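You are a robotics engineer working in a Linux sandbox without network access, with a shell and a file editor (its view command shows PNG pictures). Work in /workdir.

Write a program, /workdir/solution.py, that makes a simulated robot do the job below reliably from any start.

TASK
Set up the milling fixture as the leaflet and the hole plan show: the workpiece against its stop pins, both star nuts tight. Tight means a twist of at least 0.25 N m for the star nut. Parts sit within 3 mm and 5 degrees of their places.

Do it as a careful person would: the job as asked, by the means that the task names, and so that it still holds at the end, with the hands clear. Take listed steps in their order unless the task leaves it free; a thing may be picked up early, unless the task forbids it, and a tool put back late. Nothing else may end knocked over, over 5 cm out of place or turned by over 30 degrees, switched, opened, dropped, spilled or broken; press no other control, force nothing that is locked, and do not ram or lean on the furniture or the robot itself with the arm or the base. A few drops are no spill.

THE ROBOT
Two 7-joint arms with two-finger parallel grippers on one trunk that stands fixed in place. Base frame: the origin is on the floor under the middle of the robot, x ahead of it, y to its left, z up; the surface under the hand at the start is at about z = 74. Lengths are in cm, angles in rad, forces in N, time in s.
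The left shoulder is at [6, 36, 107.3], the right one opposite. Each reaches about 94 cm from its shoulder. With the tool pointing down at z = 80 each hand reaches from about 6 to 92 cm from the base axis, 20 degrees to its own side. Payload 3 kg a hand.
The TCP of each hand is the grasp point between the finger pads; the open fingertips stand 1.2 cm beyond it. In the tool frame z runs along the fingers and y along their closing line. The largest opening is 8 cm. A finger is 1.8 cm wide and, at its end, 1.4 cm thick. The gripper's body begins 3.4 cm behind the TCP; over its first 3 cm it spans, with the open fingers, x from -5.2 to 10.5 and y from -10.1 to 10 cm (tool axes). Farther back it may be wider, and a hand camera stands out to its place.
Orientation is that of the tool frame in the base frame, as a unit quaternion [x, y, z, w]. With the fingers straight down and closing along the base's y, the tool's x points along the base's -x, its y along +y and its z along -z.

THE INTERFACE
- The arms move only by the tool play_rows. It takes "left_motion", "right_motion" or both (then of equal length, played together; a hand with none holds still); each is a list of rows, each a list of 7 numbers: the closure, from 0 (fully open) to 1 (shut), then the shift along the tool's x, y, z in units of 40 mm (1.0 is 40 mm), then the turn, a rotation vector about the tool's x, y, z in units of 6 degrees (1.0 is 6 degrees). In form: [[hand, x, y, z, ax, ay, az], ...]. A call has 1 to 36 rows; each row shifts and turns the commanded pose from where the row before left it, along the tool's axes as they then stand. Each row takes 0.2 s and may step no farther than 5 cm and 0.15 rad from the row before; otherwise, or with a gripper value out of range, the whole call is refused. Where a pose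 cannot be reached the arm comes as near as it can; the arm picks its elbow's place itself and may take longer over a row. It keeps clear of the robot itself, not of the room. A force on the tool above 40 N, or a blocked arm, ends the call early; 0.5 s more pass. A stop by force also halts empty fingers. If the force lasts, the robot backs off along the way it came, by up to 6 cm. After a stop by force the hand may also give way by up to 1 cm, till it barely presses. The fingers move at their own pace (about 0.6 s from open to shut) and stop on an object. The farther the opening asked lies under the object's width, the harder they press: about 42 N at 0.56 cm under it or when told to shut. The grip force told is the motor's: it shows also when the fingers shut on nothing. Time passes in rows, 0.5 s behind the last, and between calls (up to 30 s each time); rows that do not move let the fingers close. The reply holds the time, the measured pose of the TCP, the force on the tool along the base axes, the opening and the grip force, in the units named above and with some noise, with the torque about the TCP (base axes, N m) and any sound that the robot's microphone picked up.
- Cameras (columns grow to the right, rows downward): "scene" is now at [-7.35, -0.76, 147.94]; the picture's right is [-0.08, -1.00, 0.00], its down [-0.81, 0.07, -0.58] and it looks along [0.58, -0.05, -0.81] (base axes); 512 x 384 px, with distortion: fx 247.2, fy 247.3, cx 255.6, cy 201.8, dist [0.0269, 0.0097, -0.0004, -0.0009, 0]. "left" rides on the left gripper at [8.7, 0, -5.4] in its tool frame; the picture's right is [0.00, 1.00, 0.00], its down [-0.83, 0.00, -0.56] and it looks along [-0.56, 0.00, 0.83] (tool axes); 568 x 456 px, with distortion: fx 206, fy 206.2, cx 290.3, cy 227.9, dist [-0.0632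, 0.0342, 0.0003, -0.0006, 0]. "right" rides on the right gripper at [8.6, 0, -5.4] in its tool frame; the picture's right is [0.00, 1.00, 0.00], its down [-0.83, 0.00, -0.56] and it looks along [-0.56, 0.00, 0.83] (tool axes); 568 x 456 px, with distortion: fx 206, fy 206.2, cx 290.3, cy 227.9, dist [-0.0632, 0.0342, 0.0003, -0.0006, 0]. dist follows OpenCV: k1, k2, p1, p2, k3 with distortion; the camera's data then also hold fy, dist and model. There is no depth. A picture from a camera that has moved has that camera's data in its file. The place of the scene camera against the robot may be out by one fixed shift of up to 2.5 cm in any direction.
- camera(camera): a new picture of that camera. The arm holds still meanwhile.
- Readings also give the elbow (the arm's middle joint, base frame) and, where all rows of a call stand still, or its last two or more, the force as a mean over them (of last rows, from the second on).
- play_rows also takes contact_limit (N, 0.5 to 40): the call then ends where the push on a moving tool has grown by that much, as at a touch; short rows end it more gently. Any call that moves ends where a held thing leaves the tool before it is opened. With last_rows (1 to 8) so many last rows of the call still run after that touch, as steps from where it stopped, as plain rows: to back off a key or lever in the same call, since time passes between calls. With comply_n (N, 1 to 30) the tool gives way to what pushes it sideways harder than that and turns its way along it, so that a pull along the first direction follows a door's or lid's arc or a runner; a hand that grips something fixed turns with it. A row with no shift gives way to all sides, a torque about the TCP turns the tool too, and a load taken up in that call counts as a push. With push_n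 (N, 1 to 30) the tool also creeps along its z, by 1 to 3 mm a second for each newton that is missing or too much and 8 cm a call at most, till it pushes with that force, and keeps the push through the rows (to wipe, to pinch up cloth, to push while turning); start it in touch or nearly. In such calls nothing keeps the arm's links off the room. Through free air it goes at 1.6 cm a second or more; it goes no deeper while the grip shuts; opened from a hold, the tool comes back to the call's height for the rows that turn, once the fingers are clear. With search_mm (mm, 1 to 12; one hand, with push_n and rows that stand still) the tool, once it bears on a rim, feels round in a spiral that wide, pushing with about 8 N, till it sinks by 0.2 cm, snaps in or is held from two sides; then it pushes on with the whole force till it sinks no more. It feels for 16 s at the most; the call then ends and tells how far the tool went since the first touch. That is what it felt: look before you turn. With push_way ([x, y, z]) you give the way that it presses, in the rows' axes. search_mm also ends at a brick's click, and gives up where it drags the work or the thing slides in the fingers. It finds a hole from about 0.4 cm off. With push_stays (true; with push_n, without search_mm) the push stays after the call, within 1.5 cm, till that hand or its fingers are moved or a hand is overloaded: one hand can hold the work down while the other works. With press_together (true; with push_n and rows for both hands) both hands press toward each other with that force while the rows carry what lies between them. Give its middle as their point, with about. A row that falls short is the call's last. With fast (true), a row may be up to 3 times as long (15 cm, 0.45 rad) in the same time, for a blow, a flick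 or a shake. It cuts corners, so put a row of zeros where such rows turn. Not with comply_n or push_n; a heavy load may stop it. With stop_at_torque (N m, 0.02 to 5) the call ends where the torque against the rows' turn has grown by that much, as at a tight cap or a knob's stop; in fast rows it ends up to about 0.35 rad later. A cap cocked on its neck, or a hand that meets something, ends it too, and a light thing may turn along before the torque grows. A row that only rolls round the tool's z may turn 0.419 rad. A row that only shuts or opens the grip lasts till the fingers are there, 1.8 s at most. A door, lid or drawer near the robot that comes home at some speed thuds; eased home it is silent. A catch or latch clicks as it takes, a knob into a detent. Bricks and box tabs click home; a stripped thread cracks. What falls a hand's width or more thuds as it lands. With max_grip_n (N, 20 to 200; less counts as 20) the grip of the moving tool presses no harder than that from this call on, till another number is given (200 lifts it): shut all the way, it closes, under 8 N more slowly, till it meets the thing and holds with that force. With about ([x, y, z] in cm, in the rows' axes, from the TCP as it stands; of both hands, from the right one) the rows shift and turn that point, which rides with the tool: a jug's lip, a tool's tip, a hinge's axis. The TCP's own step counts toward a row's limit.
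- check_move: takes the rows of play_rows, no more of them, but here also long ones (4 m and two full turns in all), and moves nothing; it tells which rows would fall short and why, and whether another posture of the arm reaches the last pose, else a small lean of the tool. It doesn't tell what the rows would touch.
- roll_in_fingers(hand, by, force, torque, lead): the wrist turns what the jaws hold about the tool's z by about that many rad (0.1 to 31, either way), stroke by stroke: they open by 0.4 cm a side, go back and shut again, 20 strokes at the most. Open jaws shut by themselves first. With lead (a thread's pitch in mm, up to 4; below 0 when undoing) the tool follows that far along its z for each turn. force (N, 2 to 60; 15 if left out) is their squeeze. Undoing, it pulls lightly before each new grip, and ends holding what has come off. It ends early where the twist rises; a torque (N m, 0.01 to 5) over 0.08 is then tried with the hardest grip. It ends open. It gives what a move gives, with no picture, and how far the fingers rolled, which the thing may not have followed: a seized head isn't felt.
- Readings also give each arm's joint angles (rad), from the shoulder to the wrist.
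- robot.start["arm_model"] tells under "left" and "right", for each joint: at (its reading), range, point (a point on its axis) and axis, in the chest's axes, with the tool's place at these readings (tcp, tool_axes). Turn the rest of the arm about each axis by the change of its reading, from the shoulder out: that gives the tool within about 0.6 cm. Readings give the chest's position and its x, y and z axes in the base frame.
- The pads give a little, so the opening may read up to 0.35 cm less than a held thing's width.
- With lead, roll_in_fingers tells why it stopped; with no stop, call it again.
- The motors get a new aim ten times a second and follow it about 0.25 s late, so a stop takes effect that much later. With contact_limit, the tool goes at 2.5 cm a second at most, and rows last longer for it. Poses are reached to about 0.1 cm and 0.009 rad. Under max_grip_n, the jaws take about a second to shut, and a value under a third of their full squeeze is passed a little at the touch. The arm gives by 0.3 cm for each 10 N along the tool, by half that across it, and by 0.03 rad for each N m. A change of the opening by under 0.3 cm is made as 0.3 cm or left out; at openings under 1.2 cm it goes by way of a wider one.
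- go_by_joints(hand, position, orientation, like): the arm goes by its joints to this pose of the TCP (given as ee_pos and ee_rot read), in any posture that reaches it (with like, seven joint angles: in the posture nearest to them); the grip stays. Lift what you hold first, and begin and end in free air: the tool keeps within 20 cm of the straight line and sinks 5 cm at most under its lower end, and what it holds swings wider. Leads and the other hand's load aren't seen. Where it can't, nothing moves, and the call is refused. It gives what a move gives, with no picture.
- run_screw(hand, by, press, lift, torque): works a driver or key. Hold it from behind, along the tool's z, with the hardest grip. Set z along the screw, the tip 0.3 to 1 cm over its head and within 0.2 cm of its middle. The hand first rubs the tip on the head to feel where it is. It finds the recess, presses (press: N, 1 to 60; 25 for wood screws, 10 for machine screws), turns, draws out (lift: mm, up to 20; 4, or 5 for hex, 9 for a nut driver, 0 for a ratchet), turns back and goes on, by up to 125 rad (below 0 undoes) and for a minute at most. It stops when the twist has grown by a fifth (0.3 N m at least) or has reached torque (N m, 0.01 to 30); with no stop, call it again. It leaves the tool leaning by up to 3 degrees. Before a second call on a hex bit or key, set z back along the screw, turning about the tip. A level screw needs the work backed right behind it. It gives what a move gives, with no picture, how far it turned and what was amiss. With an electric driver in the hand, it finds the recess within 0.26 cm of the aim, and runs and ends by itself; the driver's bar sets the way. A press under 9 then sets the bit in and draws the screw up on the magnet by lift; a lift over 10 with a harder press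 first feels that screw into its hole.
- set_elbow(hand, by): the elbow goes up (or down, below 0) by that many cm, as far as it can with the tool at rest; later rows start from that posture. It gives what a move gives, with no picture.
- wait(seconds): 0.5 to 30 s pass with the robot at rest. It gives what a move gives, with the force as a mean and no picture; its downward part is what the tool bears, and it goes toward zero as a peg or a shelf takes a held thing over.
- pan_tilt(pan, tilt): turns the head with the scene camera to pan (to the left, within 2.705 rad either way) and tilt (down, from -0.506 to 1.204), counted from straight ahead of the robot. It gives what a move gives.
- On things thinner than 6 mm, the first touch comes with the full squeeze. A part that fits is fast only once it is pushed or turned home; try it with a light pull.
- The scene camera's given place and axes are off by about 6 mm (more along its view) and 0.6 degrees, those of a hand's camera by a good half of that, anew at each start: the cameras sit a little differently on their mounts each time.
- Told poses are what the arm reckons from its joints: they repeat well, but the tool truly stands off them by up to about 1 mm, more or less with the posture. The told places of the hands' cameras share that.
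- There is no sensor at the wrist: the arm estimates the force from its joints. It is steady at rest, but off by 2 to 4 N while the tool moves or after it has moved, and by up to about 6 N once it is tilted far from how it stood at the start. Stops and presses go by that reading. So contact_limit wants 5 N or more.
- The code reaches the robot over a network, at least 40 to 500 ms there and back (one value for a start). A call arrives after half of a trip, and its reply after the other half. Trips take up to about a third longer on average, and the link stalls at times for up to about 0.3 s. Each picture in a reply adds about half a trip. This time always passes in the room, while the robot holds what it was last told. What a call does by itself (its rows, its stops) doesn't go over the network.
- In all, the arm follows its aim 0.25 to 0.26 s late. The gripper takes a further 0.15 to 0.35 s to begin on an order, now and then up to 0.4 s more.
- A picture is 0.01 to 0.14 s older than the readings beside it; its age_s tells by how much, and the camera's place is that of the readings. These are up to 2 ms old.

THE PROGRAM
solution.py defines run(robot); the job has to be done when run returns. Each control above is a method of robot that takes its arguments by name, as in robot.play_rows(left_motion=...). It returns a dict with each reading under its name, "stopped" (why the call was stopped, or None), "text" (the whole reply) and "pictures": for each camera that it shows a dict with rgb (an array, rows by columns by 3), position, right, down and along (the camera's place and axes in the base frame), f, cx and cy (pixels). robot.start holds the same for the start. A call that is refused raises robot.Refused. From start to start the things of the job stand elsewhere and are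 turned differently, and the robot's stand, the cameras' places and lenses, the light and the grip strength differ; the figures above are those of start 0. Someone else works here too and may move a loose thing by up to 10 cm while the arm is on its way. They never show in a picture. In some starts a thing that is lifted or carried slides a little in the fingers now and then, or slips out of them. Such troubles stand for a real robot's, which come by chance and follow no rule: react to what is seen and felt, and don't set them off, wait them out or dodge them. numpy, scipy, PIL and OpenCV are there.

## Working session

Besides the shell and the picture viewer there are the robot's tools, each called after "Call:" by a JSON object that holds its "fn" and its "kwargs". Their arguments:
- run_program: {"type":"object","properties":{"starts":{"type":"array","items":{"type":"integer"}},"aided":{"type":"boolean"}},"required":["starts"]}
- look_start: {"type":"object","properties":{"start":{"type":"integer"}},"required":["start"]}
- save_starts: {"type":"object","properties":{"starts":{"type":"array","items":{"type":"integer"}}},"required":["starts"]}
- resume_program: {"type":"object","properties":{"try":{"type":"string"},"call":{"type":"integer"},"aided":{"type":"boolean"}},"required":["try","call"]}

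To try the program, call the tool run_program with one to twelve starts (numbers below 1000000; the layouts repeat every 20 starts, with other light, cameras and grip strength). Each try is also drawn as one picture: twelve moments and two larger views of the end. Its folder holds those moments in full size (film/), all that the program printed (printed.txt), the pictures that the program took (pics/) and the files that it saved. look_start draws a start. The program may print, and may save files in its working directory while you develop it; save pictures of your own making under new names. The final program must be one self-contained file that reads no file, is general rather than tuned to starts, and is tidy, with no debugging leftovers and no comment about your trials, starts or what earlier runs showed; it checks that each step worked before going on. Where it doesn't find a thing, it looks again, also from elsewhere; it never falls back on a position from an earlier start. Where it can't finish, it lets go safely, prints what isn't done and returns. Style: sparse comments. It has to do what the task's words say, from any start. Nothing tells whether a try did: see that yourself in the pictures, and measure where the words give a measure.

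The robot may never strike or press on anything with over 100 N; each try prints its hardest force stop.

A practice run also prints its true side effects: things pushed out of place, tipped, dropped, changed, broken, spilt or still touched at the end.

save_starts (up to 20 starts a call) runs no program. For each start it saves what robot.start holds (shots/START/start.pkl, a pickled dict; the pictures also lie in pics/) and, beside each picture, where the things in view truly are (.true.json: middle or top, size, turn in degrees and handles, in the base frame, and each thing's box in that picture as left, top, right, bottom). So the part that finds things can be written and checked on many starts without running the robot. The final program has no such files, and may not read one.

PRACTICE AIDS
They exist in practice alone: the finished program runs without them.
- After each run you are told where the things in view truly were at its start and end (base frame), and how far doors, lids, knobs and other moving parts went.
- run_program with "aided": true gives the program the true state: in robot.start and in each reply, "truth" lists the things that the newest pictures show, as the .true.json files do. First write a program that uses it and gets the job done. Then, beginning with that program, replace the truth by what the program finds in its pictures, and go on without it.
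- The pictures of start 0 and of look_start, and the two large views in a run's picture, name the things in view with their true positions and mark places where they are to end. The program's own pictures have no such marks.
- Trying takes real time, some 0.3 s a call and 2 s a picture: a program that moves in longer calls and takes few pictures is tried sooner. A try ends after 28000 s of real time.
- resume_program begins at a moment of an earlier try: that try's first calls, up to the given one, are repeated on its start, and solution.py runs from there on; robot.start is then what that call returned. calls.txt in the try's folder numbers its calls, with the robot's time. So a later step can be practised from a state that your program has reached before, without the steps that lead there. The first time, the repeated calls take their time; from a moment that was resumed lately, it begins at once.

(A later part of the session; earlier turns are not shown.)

View /workdir/v/sc0.png

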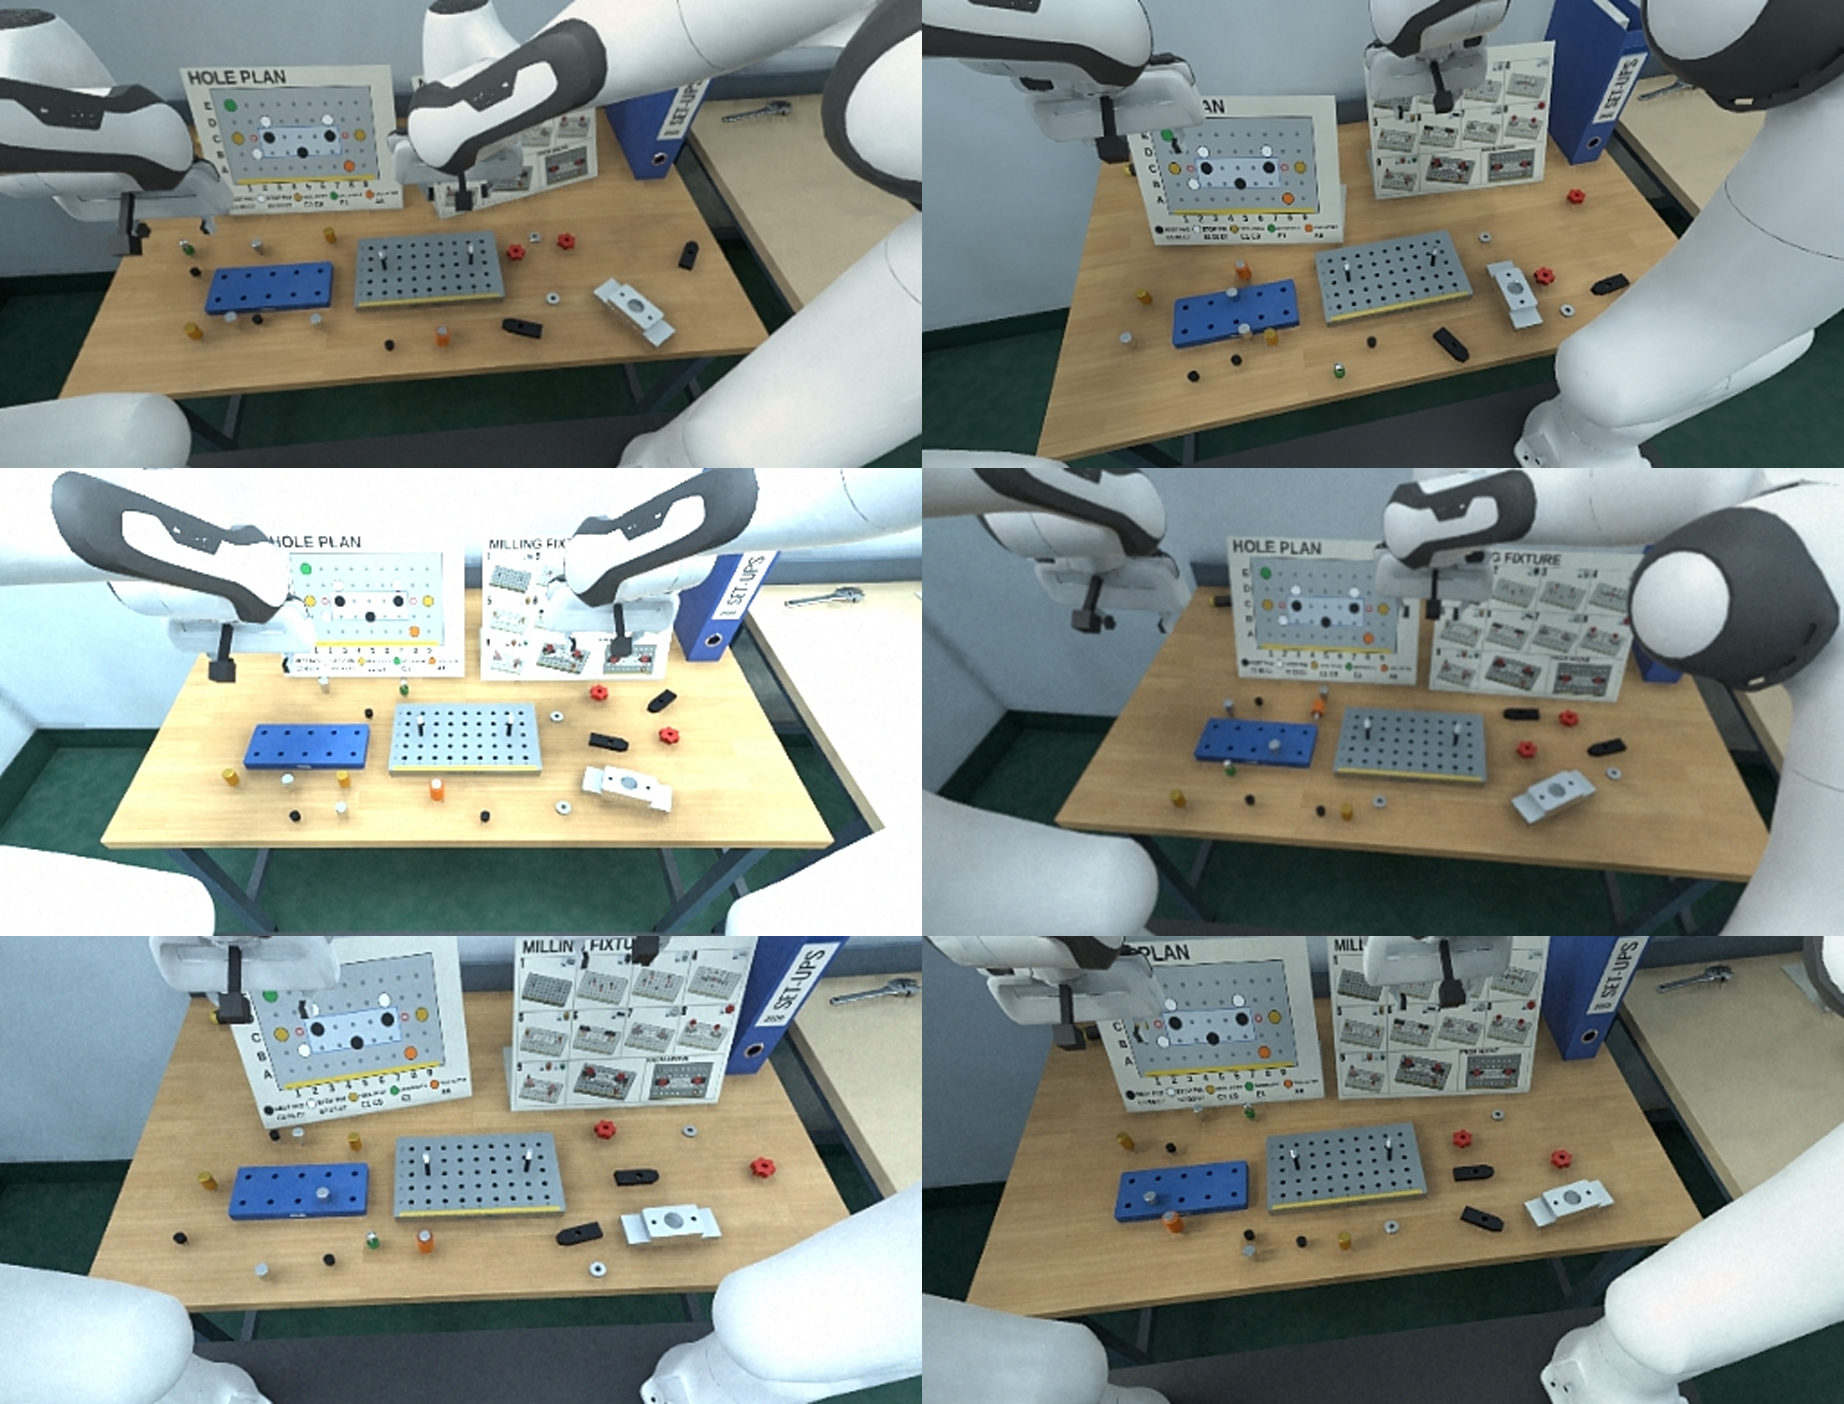

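View /workdir/v/sc1.png

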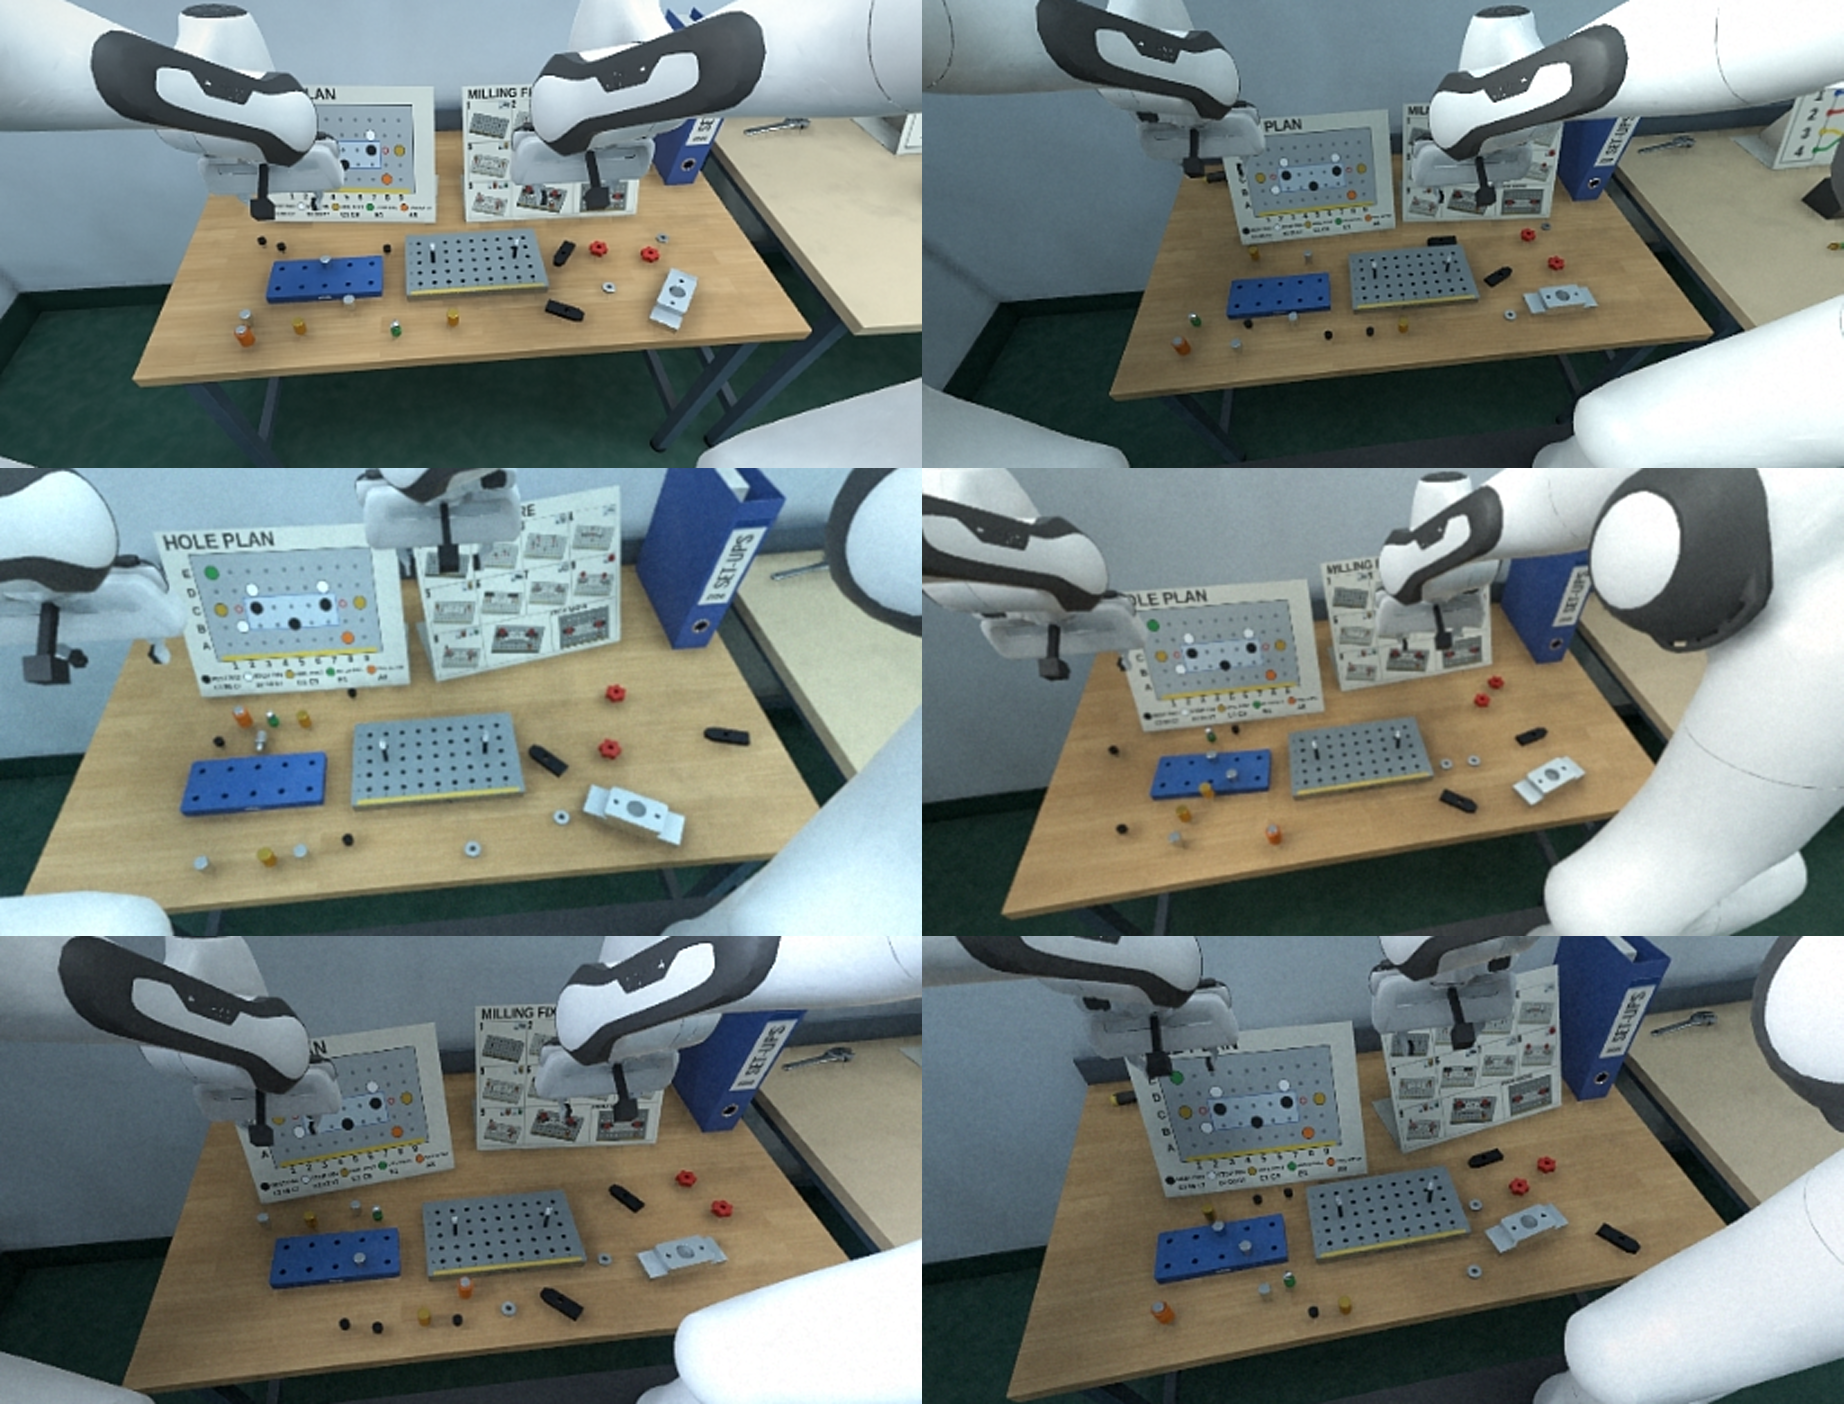

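View /workdir/v/sc2.png

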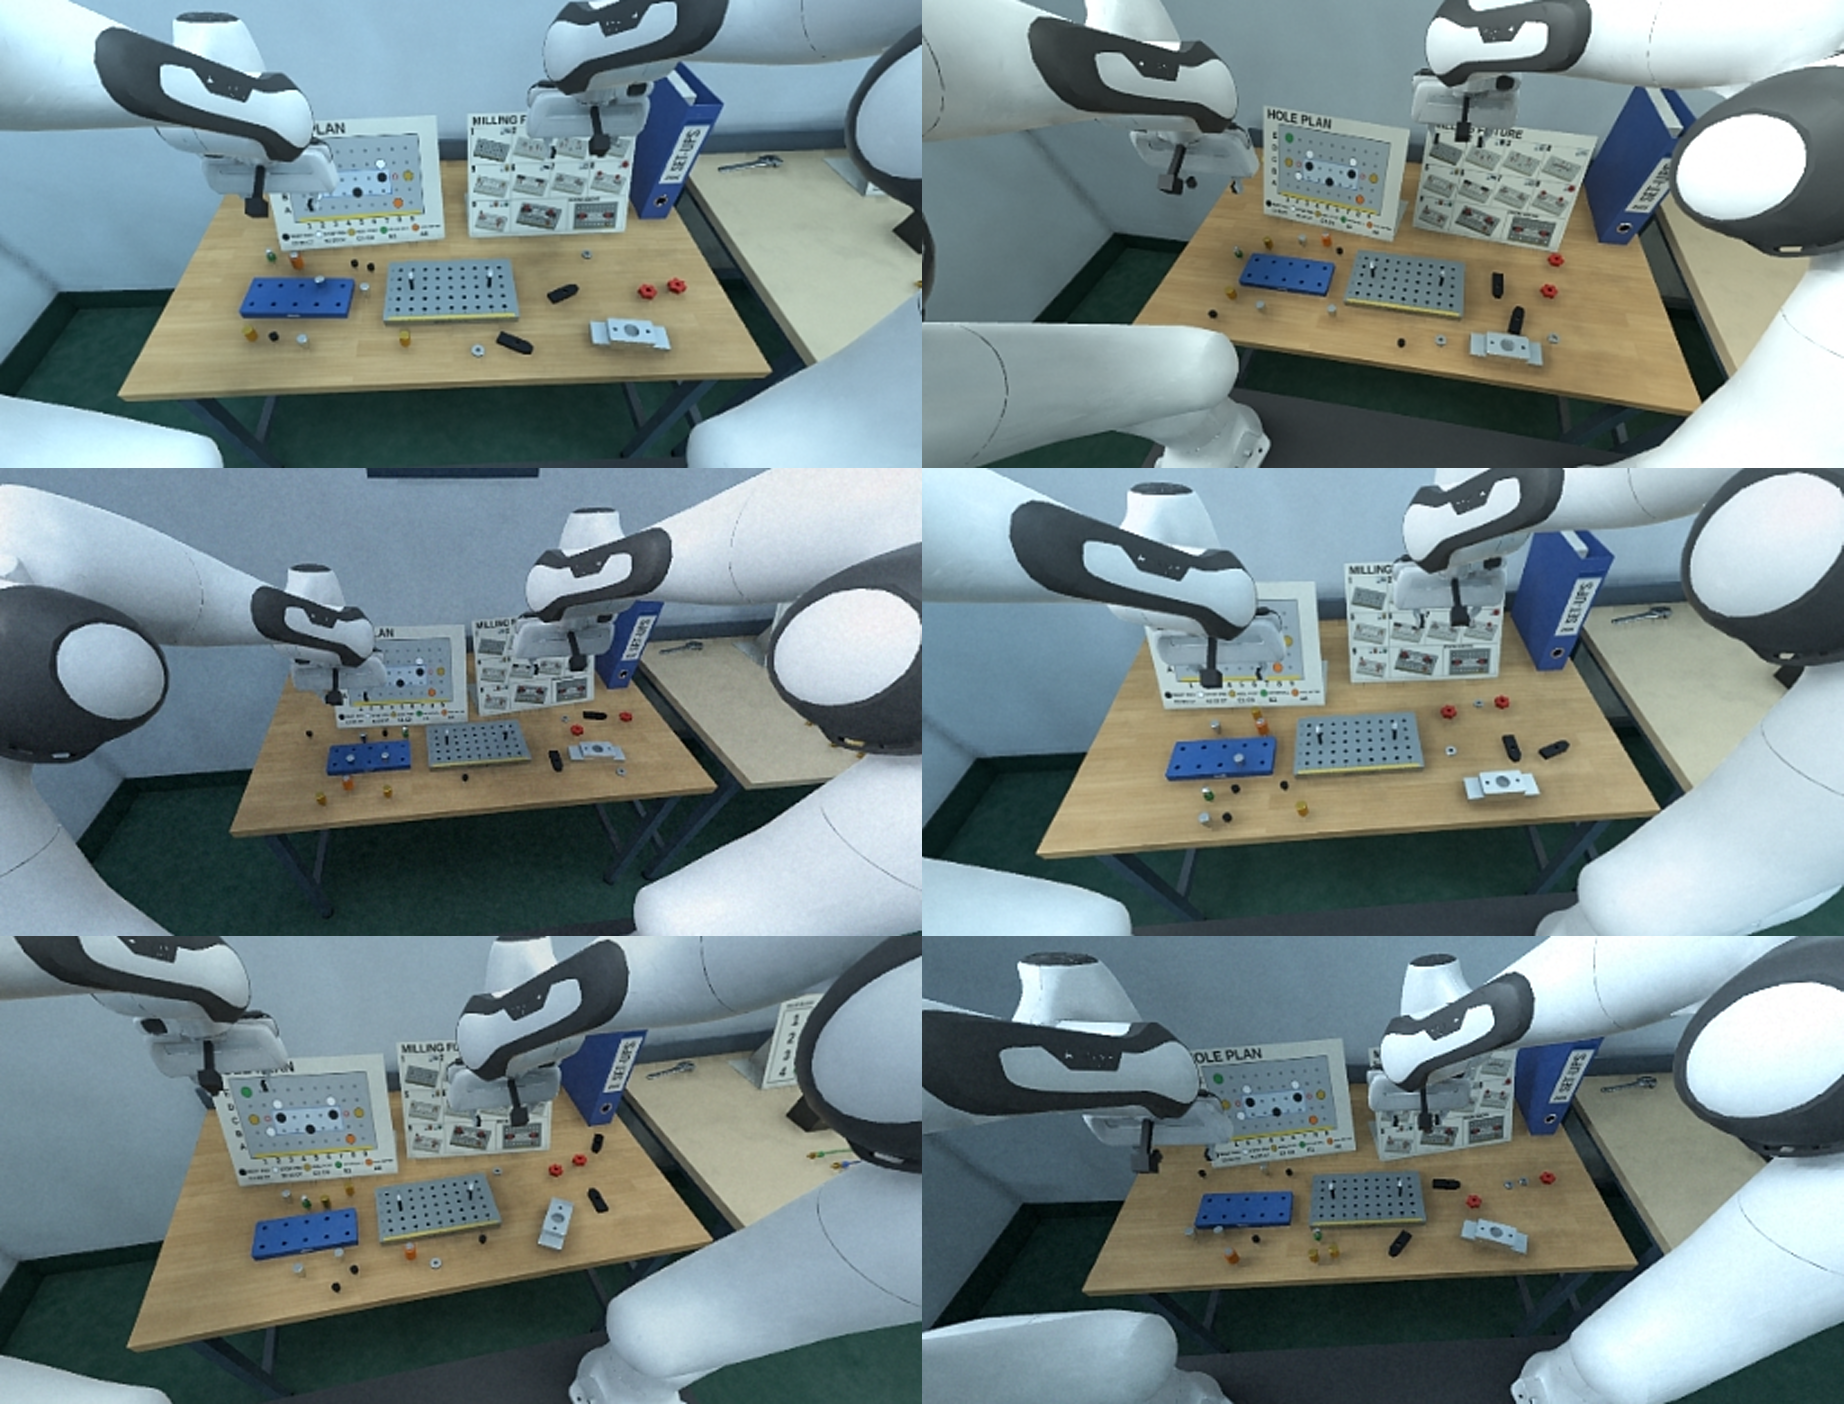

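```bash
cd /workdir; python3 -c "
import json
for i in range(20):
    T={}
    for c in ['scene','left','right']:
        for t in json.load(open(f'shots/{i}/pics/000_{c}.true.json'))['things']:
            T[(t['name'],tuple(t['centre']))]=t
    print(i,len(T))
    s=''
    for k in sorted(T): 
        t=T[k]; s+=f\"{t['name'][:2]}{t['name'].split()[1][:2]}{t['centre']}\".replace(' ','')+(f\"y{t['yaw']:.0f}\" if t['name'][:3] in('alu','str') else '')+(f\"t{t['tilt']}\" if t['tilt'] else '')+' '
    print(s)
    ex=set(k for t in T.values() for k in t)
print(ex)
"
```

```text
0 16
alwo[36.4,-39.8,75.7]y33 daba[59.2,50.4,76.5] hepo[38.1,44.0,76.3] hepo[60.2,20.9,76.3] repa[32.6,8.0,75.3] repa[40.3,33.2,75.3] repa[53.0,47.6,75.3] stnu[53.2,-19.2,75.1] stpi[38.5,21.7,75.9] stpi[40.3,37.5,75.9] stpi[58.7,35.9,75.9] stcl[35.0,-17.5,74.6]y-109 stcl[50.1,-56.9,74.6]y147 thwa[41.2,-25.0,74.4] thwa[58.1,-24.4,74.4] tose[33.0,-1.9,76.7] 
1 16
alwo[35.3,-38.1,75.7]y-179 daba[25.8,-0.9,76.5] hepo[35.3,10.5,76.3] hepo[50.1,34.4,76.3] repa[30.4,-7.7,75.3] repa[30.8,24.7,75.3] repa[32.4,17.2,75.3] stnu[37.7,-45.9,75.1] stpi[37.6,15.1,76.4]t7 stpi[40.7,36.3,75.9] stpi[46.3,17.0,76.4] stcl[27.1,-22.6,74.6]y27 stcl[33.3,-58.4,74.6]y-81 thwa[29.4,-47.4,74.4] thwa[51.6,-38.3,74.4] tose[52.2,14.9,76.7] 
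2 16
alwo[42.6,-30.6,75.7]y72 daba[68.8,13.6,76.5] hepo[43.9,23.1,76.3] hepo[44.3,44.4,76.3] repa[36.2,-3.6,75.3] repa[36.3,30.8,75.3] repa[61.8,20.7,75.3] stnu[68.2,-29.9,75.1] stpi[37.2,22.3,75.9] stpi[43.3,33.4,75.9] stpi[70.0,31.5,75.9] stcl[54.6,-29.7,74.6]y73 stcl[66.3,-43.4,74.6]y-50 thwa[39.0,-18.3,74.4] thwa[62.0,-19.9,74.4] tose[41.2,5.2,76.7] 
3 16
alwo[44.9,-27.6,75.7]y122 daba[45.0,35.1,76.5] hepo[37.0,10.9,76.3] hepo[37.2,42.4,76.3] repa[37.3,15.8,75.3] repa[38.6,29.5,75.3] repa[64.4,34.4,75.3] stnu[55.8,-23.7,75.1] stpi[50.7,27.2,76.4] stpi[61.7,40.1,75.9] stpi[67.7,20.3,75.9] stcl[58.4,-40.2,74.6]y-69 stcl[66.9,-23.8,74.6]y-87 thwa[41.2,5.2,74.4] thwa[51.9,-40.4,74.4] tose[63.5,21.1,75.3]t90 
4 16
alwo[33.1,-37.4,75.7]y-87 daba[31.7,13.3,76.5] hepo[45.0,43.1,76.3] hepo[53.1,17.7,76.3] repa[28.7,20.4,75.3] repa[33.9,45.6,75.3] repa[56.0,33.3,75.3] stnu[55.2,-30.5,75.1] stpi[26.6,30.5,75.9] stpi[40.7,22.2,76.4] stpi[55.1,28.3,75.9] stcl[32.6,-21.8,74.6]y-77 stcl[44.3,-34.5,74.6]y92 thwa[25.8,-23.9,74.4] thwa[54.9,-47.2,74.4] tose[30.8,4.5,76.7] 
5 16
alwo[36.1,-40.9,75.7]y102 daba[66.4,18.3,76.5] hepo[32.8,1.4,76.3] hepo[61.0,42.3,76.3] repa[34.2,9.0,75.3] repa[36.7,18.2,75.3] repa[59.0,33.8,75.3] stnu[54.1,-24.6,75.1] stpi[32.7,17.8,75.9] stpi[46.1,35.6,76.4] stpi[67.6,28.6,75.9] stcl[35.2,-24.4,74.6]y58 stcl[46.0,-25.2,74.6]y88 thwa[36.0,-7.4,74.4] thwa[60.5,-33.8,74.4] tose[40.5,31.3,76.7] 
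6 16
alwo[51.8,-50.2,75.7]y144 daba[47.8,7.1,76.5] hepo[49.4,-4.1,76.3] hepo[49.8,25.5,76.3] repa[70.6,9.2,75.3] repa[73.1,32.9,75.3] repa[75.4,37.5,75.3] stnu[67.1,-38.5,75.1] stpi[53.1,36.1,75.9] stpi[55.1,16.4,75.9] stpi[66.3,22.0,76.4] stcl[50.8,-27.3,74.6]y61 stcl[67.2,-30.7,74.6]y-36 thwa[56.4,-38.1,74.4] thwa[70.3,-55.0,74.4] tose[48.1,35.3,76.7] 
7 16
alwo[44.1,-48.7,75.7]y91 daba[47.2,35.1,76.5] hepo[40.4,-10.8,76.3] hepo[66.4,23.9,76.3] repa[40.2,-3.3,75.3] repa[40.3,5.9,75.3] repa[45.2,23.5,75.3] stnu[55.5,-52.4,75.1] stpi[39.4,25.2,75.9] stpi[45.0,13.4,75.9] stpi[64.2,10.3,75.9] stcl[53.8,-37.3,74.6]y118 stcl[67.7,-25.5,74.6]y-91 thwa[41.9,-36.3,74.4] thwa[70.1,-55.8,74.4] tose[40.3,36.4,76.7] 
8 16
alwo[30.7,-32.5,75.7]y-119 daba[56.6,30.4,76.5] hepo[28.0,27.6,76.3] hepo[55.9,24.4,76.3] repa[30.2,15.3,75.3] repa[52.7,39.9,75.3] repa[62.7,15.8,75.3] stnu[57.8,-36.8,75.1] stpi[27.8,37.3,75.9] stpi[28.2,22.3,75.9] stpi[52.7,32.7,75.0]t90 stcl[43.8,-20.4,74.6]y-139 stcl[45.9,-55.0,74.6]y-106 thwa[27.3,-4.9,74.4] thwa[31.7,-20.6,74.4] tose[57.3,35.9,76.7] 
9 16
alwo[41.4,-49.2,75.7]y111 daba[66.1,22.1,76.5] hepo[45.4,25.9,76.3] hepo[50.2,21.7,76.6]t8 repa[44.7,37.3,75.3] repa[65.9,42.7,75.3] repa[67.7,16.8,75.3] stnu[67.6,-43.0,75.1] stpi[40.0,26.8,75.9] stpi[53.0,16.8,76.4] stpi[58.9,21.1,76.4] stcl[40.0,-28.8,74.6]y50 stcl[54.8,-51.2,74.6]y104 thwa[50.0,-35.3,74.4] thwa[50.2,-29.0,74.4] tose[37.5,8.7,76.7] 
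10 16
alwo[35.6,-48.1,75.7]y98 daba[52.1,9.2,76.5] hepo[28.0,1.2,76.3] hepo[51.8,22.2,76.3] repa[27.2,-4.4,75.3] repa[27.4,9.3,75.3] repa[28.7,14.8,75.3] stnu[54.9,-57.1,75.1] stpi[40.7,12.2,76.4] stpi[52.8,31.4,75.9] stpi[54.1,13.4,75.9] stcl[29.2,-23.3,74.6]y-134 stcl[52.1,-43.1,74.6]y-148 thwa[29.1,-13.8,74.4] thwa[37.4,-34.0,74.4] tose[32.7,-6.5,76.7] 
11 16
alwo[40.8,-41.0,75.7]y104 daba[37.9,5.1,76.5] hepo[30.7,-3.8,76.3] hepo[56.0,19.0,76.3] repa[31.0,1.6,75.3] repa[58.2,9.9,75.3] repa[58.7,3.6,75.3] stnu[50.9,-43.4,75.1] stpi[36.3,9.4,75.9] stpi[45.7,12.2,76.4] stpi[51.3,17.0,76.4] stcl[35.1,-57.5,74.6]y36 stcl[60.9,-39.5,74.6]y-78 thwa[33.8,-28.3,74.4] thwa[48.9,-33.5,74.4] tose[35.5,26.3,76.7] 
12 16
alwo[41.2,-37.9,75.7]y83 daba[67.1,44.0,76.5] hepo[41.1,9.9,76.3] hepo[43.8,42.3,76.3] repa[43.4,37.7,75.3] repa[62.8,19.3,75.3] repa[64.3,23.4,75.3] stnu[53.0,-45.9,75.1] stpi[41.6,31.0,75.9] stpi[55.2,19.8,75.9] stpi[57.4,30.1,76.4] stcl[40.5,-13.4,74.6]y61 stcl[54.2,-26.7,74.6]y115 thwa[39.1,-5.3,74.4] thwa[66.9,-35.2,74.4] tose[64.5,37.1,76.7] 
13 16
alwo[34.8,-20.0,75.7]y-91 daba[52.3,52.2,76.5] hepo[38.8,48.4,76.3] hepo[57.1,45.3,76.3] repa[32.1,3.9,75.3] repa[32.5,50.5,75.3] repa[58.2,24.9,75.3] stnu[53.5,-31.7,75.1] stpi[36.1,39.4,75.9] stpi[37.8,21.8,75.9] stpi[60.0,36.1,75.9] stcl[43.9,-23.3,74.6]y166 stcl[54.1,-19.0,74.6]y-1 thwa[35.1,-5.2,74.4] thwa[40.1,-31.7,74.4] tose[60.9,29.3,76.7] 
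14 16
alwo[62.4,-50.1,75.7]y-97 daba[76.4,6.4,76.5] hepo[53.0,28.3,76.3] hepo[53.5,11.4,76.3] repa[56.7,-9.7,75.3] repa[77.6,12.8,75.3] repa[79.7,35.8,75.3] stnu[72.9,-48.1,75.1] stpi[65.7,12.2,76.4] stpi[65.7,21.8,76.4] stpi[76.0,19.1,75.9] stcl[61.4,-37.7,74.6]y-4 stcl[80.4,-57.3,74.6]y80 thwa[55.2,-55.2,74.4] thwa[80.0,-46.8,74.4] tose[57.4,22.0,76.7] 
15 16
alwo[40.2,-31.4,75.7]y-90 daba[42.2,32.9,76.5] hepo[36.8,12.4,76.3] hepo[66.0,25.3,76.3] repa[36.4,28.1,75.3] repa[43.7,27.5,75.3] repa[43.8,16.8,75.3] stnu[64.2,-24.0,75.1] stpi[35.9,32.1,75.9] stpi[50.7,27.2,76.4] stpi[62.5,34.8,75.9] stcl[50.5,-47.8,74.6]y111 stcl[51.6,-37.5,74.6]y0 thwa[52.0,-22.5,74.4] thwa[67.8,-33.0,74.4] tose[61.0,23.3,76.7] 
16 16
alwo[44.3,-38.4,75.7]y147 daba[62.1,22.2,76.5] hepo[61.3,17.2,76.3] hepo[64.6,11.4,76.3] repa[36.4,15.1,75.3] repa[40.1,11.1,75.3] repa[42.6,-19.1,75.3] stnu[61.9,-45.0,75.1] stpi[42.0,22.8,75.9] stpi[44.3,14.1,75.9] stpi[65.2,26.8,75.9] stcl[50.1,-52.2,74.6]y-180 stcl[71.5,-62.0,74.6]y-33 thwa[39.1,-7.0,74.4] thwa[65.8,-29.2,74.4] tose[41.7,-1.7,76.7] 
17 16
alwo[41.4,-31.6,75.7]y-111 daba[43.3,12.6,76.5] hepo[37.1,13.1,76.3] hepo[38.2,8.3,76.3] repa[43.2,27.7,75.3] repa[65.7,21.7,75.3] repa[66.4,45.8,75.3] stnu[52.8,-28.8,75.1] stpi[45.2,43.3,75.9] stpi[45.3,36.6,75.9] stpi[66.8,28.6,75.9] stcl[40.8,-7.6,74.6]y-37 stcl[60.3,-22.7,74.6]y84 thwa[59.4,-40.5,74.4] thwa[60.4,-44.9,74.4] tose[37.9,32.2,76.7] 
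18 16
alwo[53.9,-35.4,75.7]y-92 daba[72.5,20.4,76.5] hepo[42.6,-1.1,76.3] hepo[45.4,5.6,76.3] repa[44.6,10.1,75.3] repa[50.1,38.8,75.3] repa[66.5,19.1,75.3] stnu[74.0,-37.4,75.1] stpi[45.2,33.4,75.9] stpi[49.0,22.9,75.9] stpi[67.4,29.3,75.9] stcl[64.8,-29.5,74.6]y104 stcl[73.4,-20.0,74.6]y93 thwa[46.1,-32.3,74.4] thwa[66.2,-40.6,74.4] tose[45.1,18.1,76.7] 
19 16
alwo[33.7,-51.6,75.7]y87 daba[32.0,25.5,76.5] hepo[34.7,16.2,76.3] hepo[48.5,31.4,76.3] repa[27.4,-7.8,75.3] repa[30.3,1.7,75.3] repa[33.3,-7.6,75.3] stnu[42.5,-63.8,75.1] stnu[44.6,-51.7,75.1] stpi[37.3,34.2,75.9] stpi[41.1,10.5,76.4] stpi[55.3,23.5,75.9] stcl[56.0,-54.6,74.6]y18 thwa[32.3,-24.9,74.4] thwa[58.6,-15.7,74.4] tose[25.8,-21.4,76.7] 
{'centre', 'yaw', 'foot_top_z', 'tilt', 'box', 'size', 'name'}
```

Call:
{"fn": "look_start", "kwargs": {"start": 8}}

```text
time: 0.0
left_ee_pos: [41.32, 36.81, 107.92]
left_ee_rot: [0.0, 1.0, 0.0, 0.0]
left_wrist_force: [0.0, 0.0, 0.0]
left_torque: [0.0, 0.0, 0.0]
left_width: 8.01
left_grip_force: 0.1
left_joint angles: [0.016, -0.621, -0.035, 2.639, -0.023, 1.122, -0.003]
left_elbow: [-5.68, 36.51, 137.78]
right_ee_pos: [55.17, -3.41, 108.7]
right_ee_rot: [-0.001, 1.0, 0.0, 0.001]
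right_wrist_force: [0.0, 0.0, 0.0]
right_torque: [0.0, 0.0, 0.0]
right_width: 8.01
right_grip_force: 0.0
right_joint angles: [0.508, 0.113, 0.082, 1.883, -0.01, 1.143, 0.592]
right_elbow: [16.0, -29.7, 137.79]
chest position: [0.0, 0.01, 107.3]
chest axes: [[1.0, 0.0, 0.0], [0.0, 1.0, 0.0], [0.0, 0.0, 1.0]]
head pan, tilt: [-0.096, 0.965]
pictures: runs/002_start8/pics/000_scene.png, runs/002_start8/pics/000_right.png, runs/002_start8/pics/000_left.png
```

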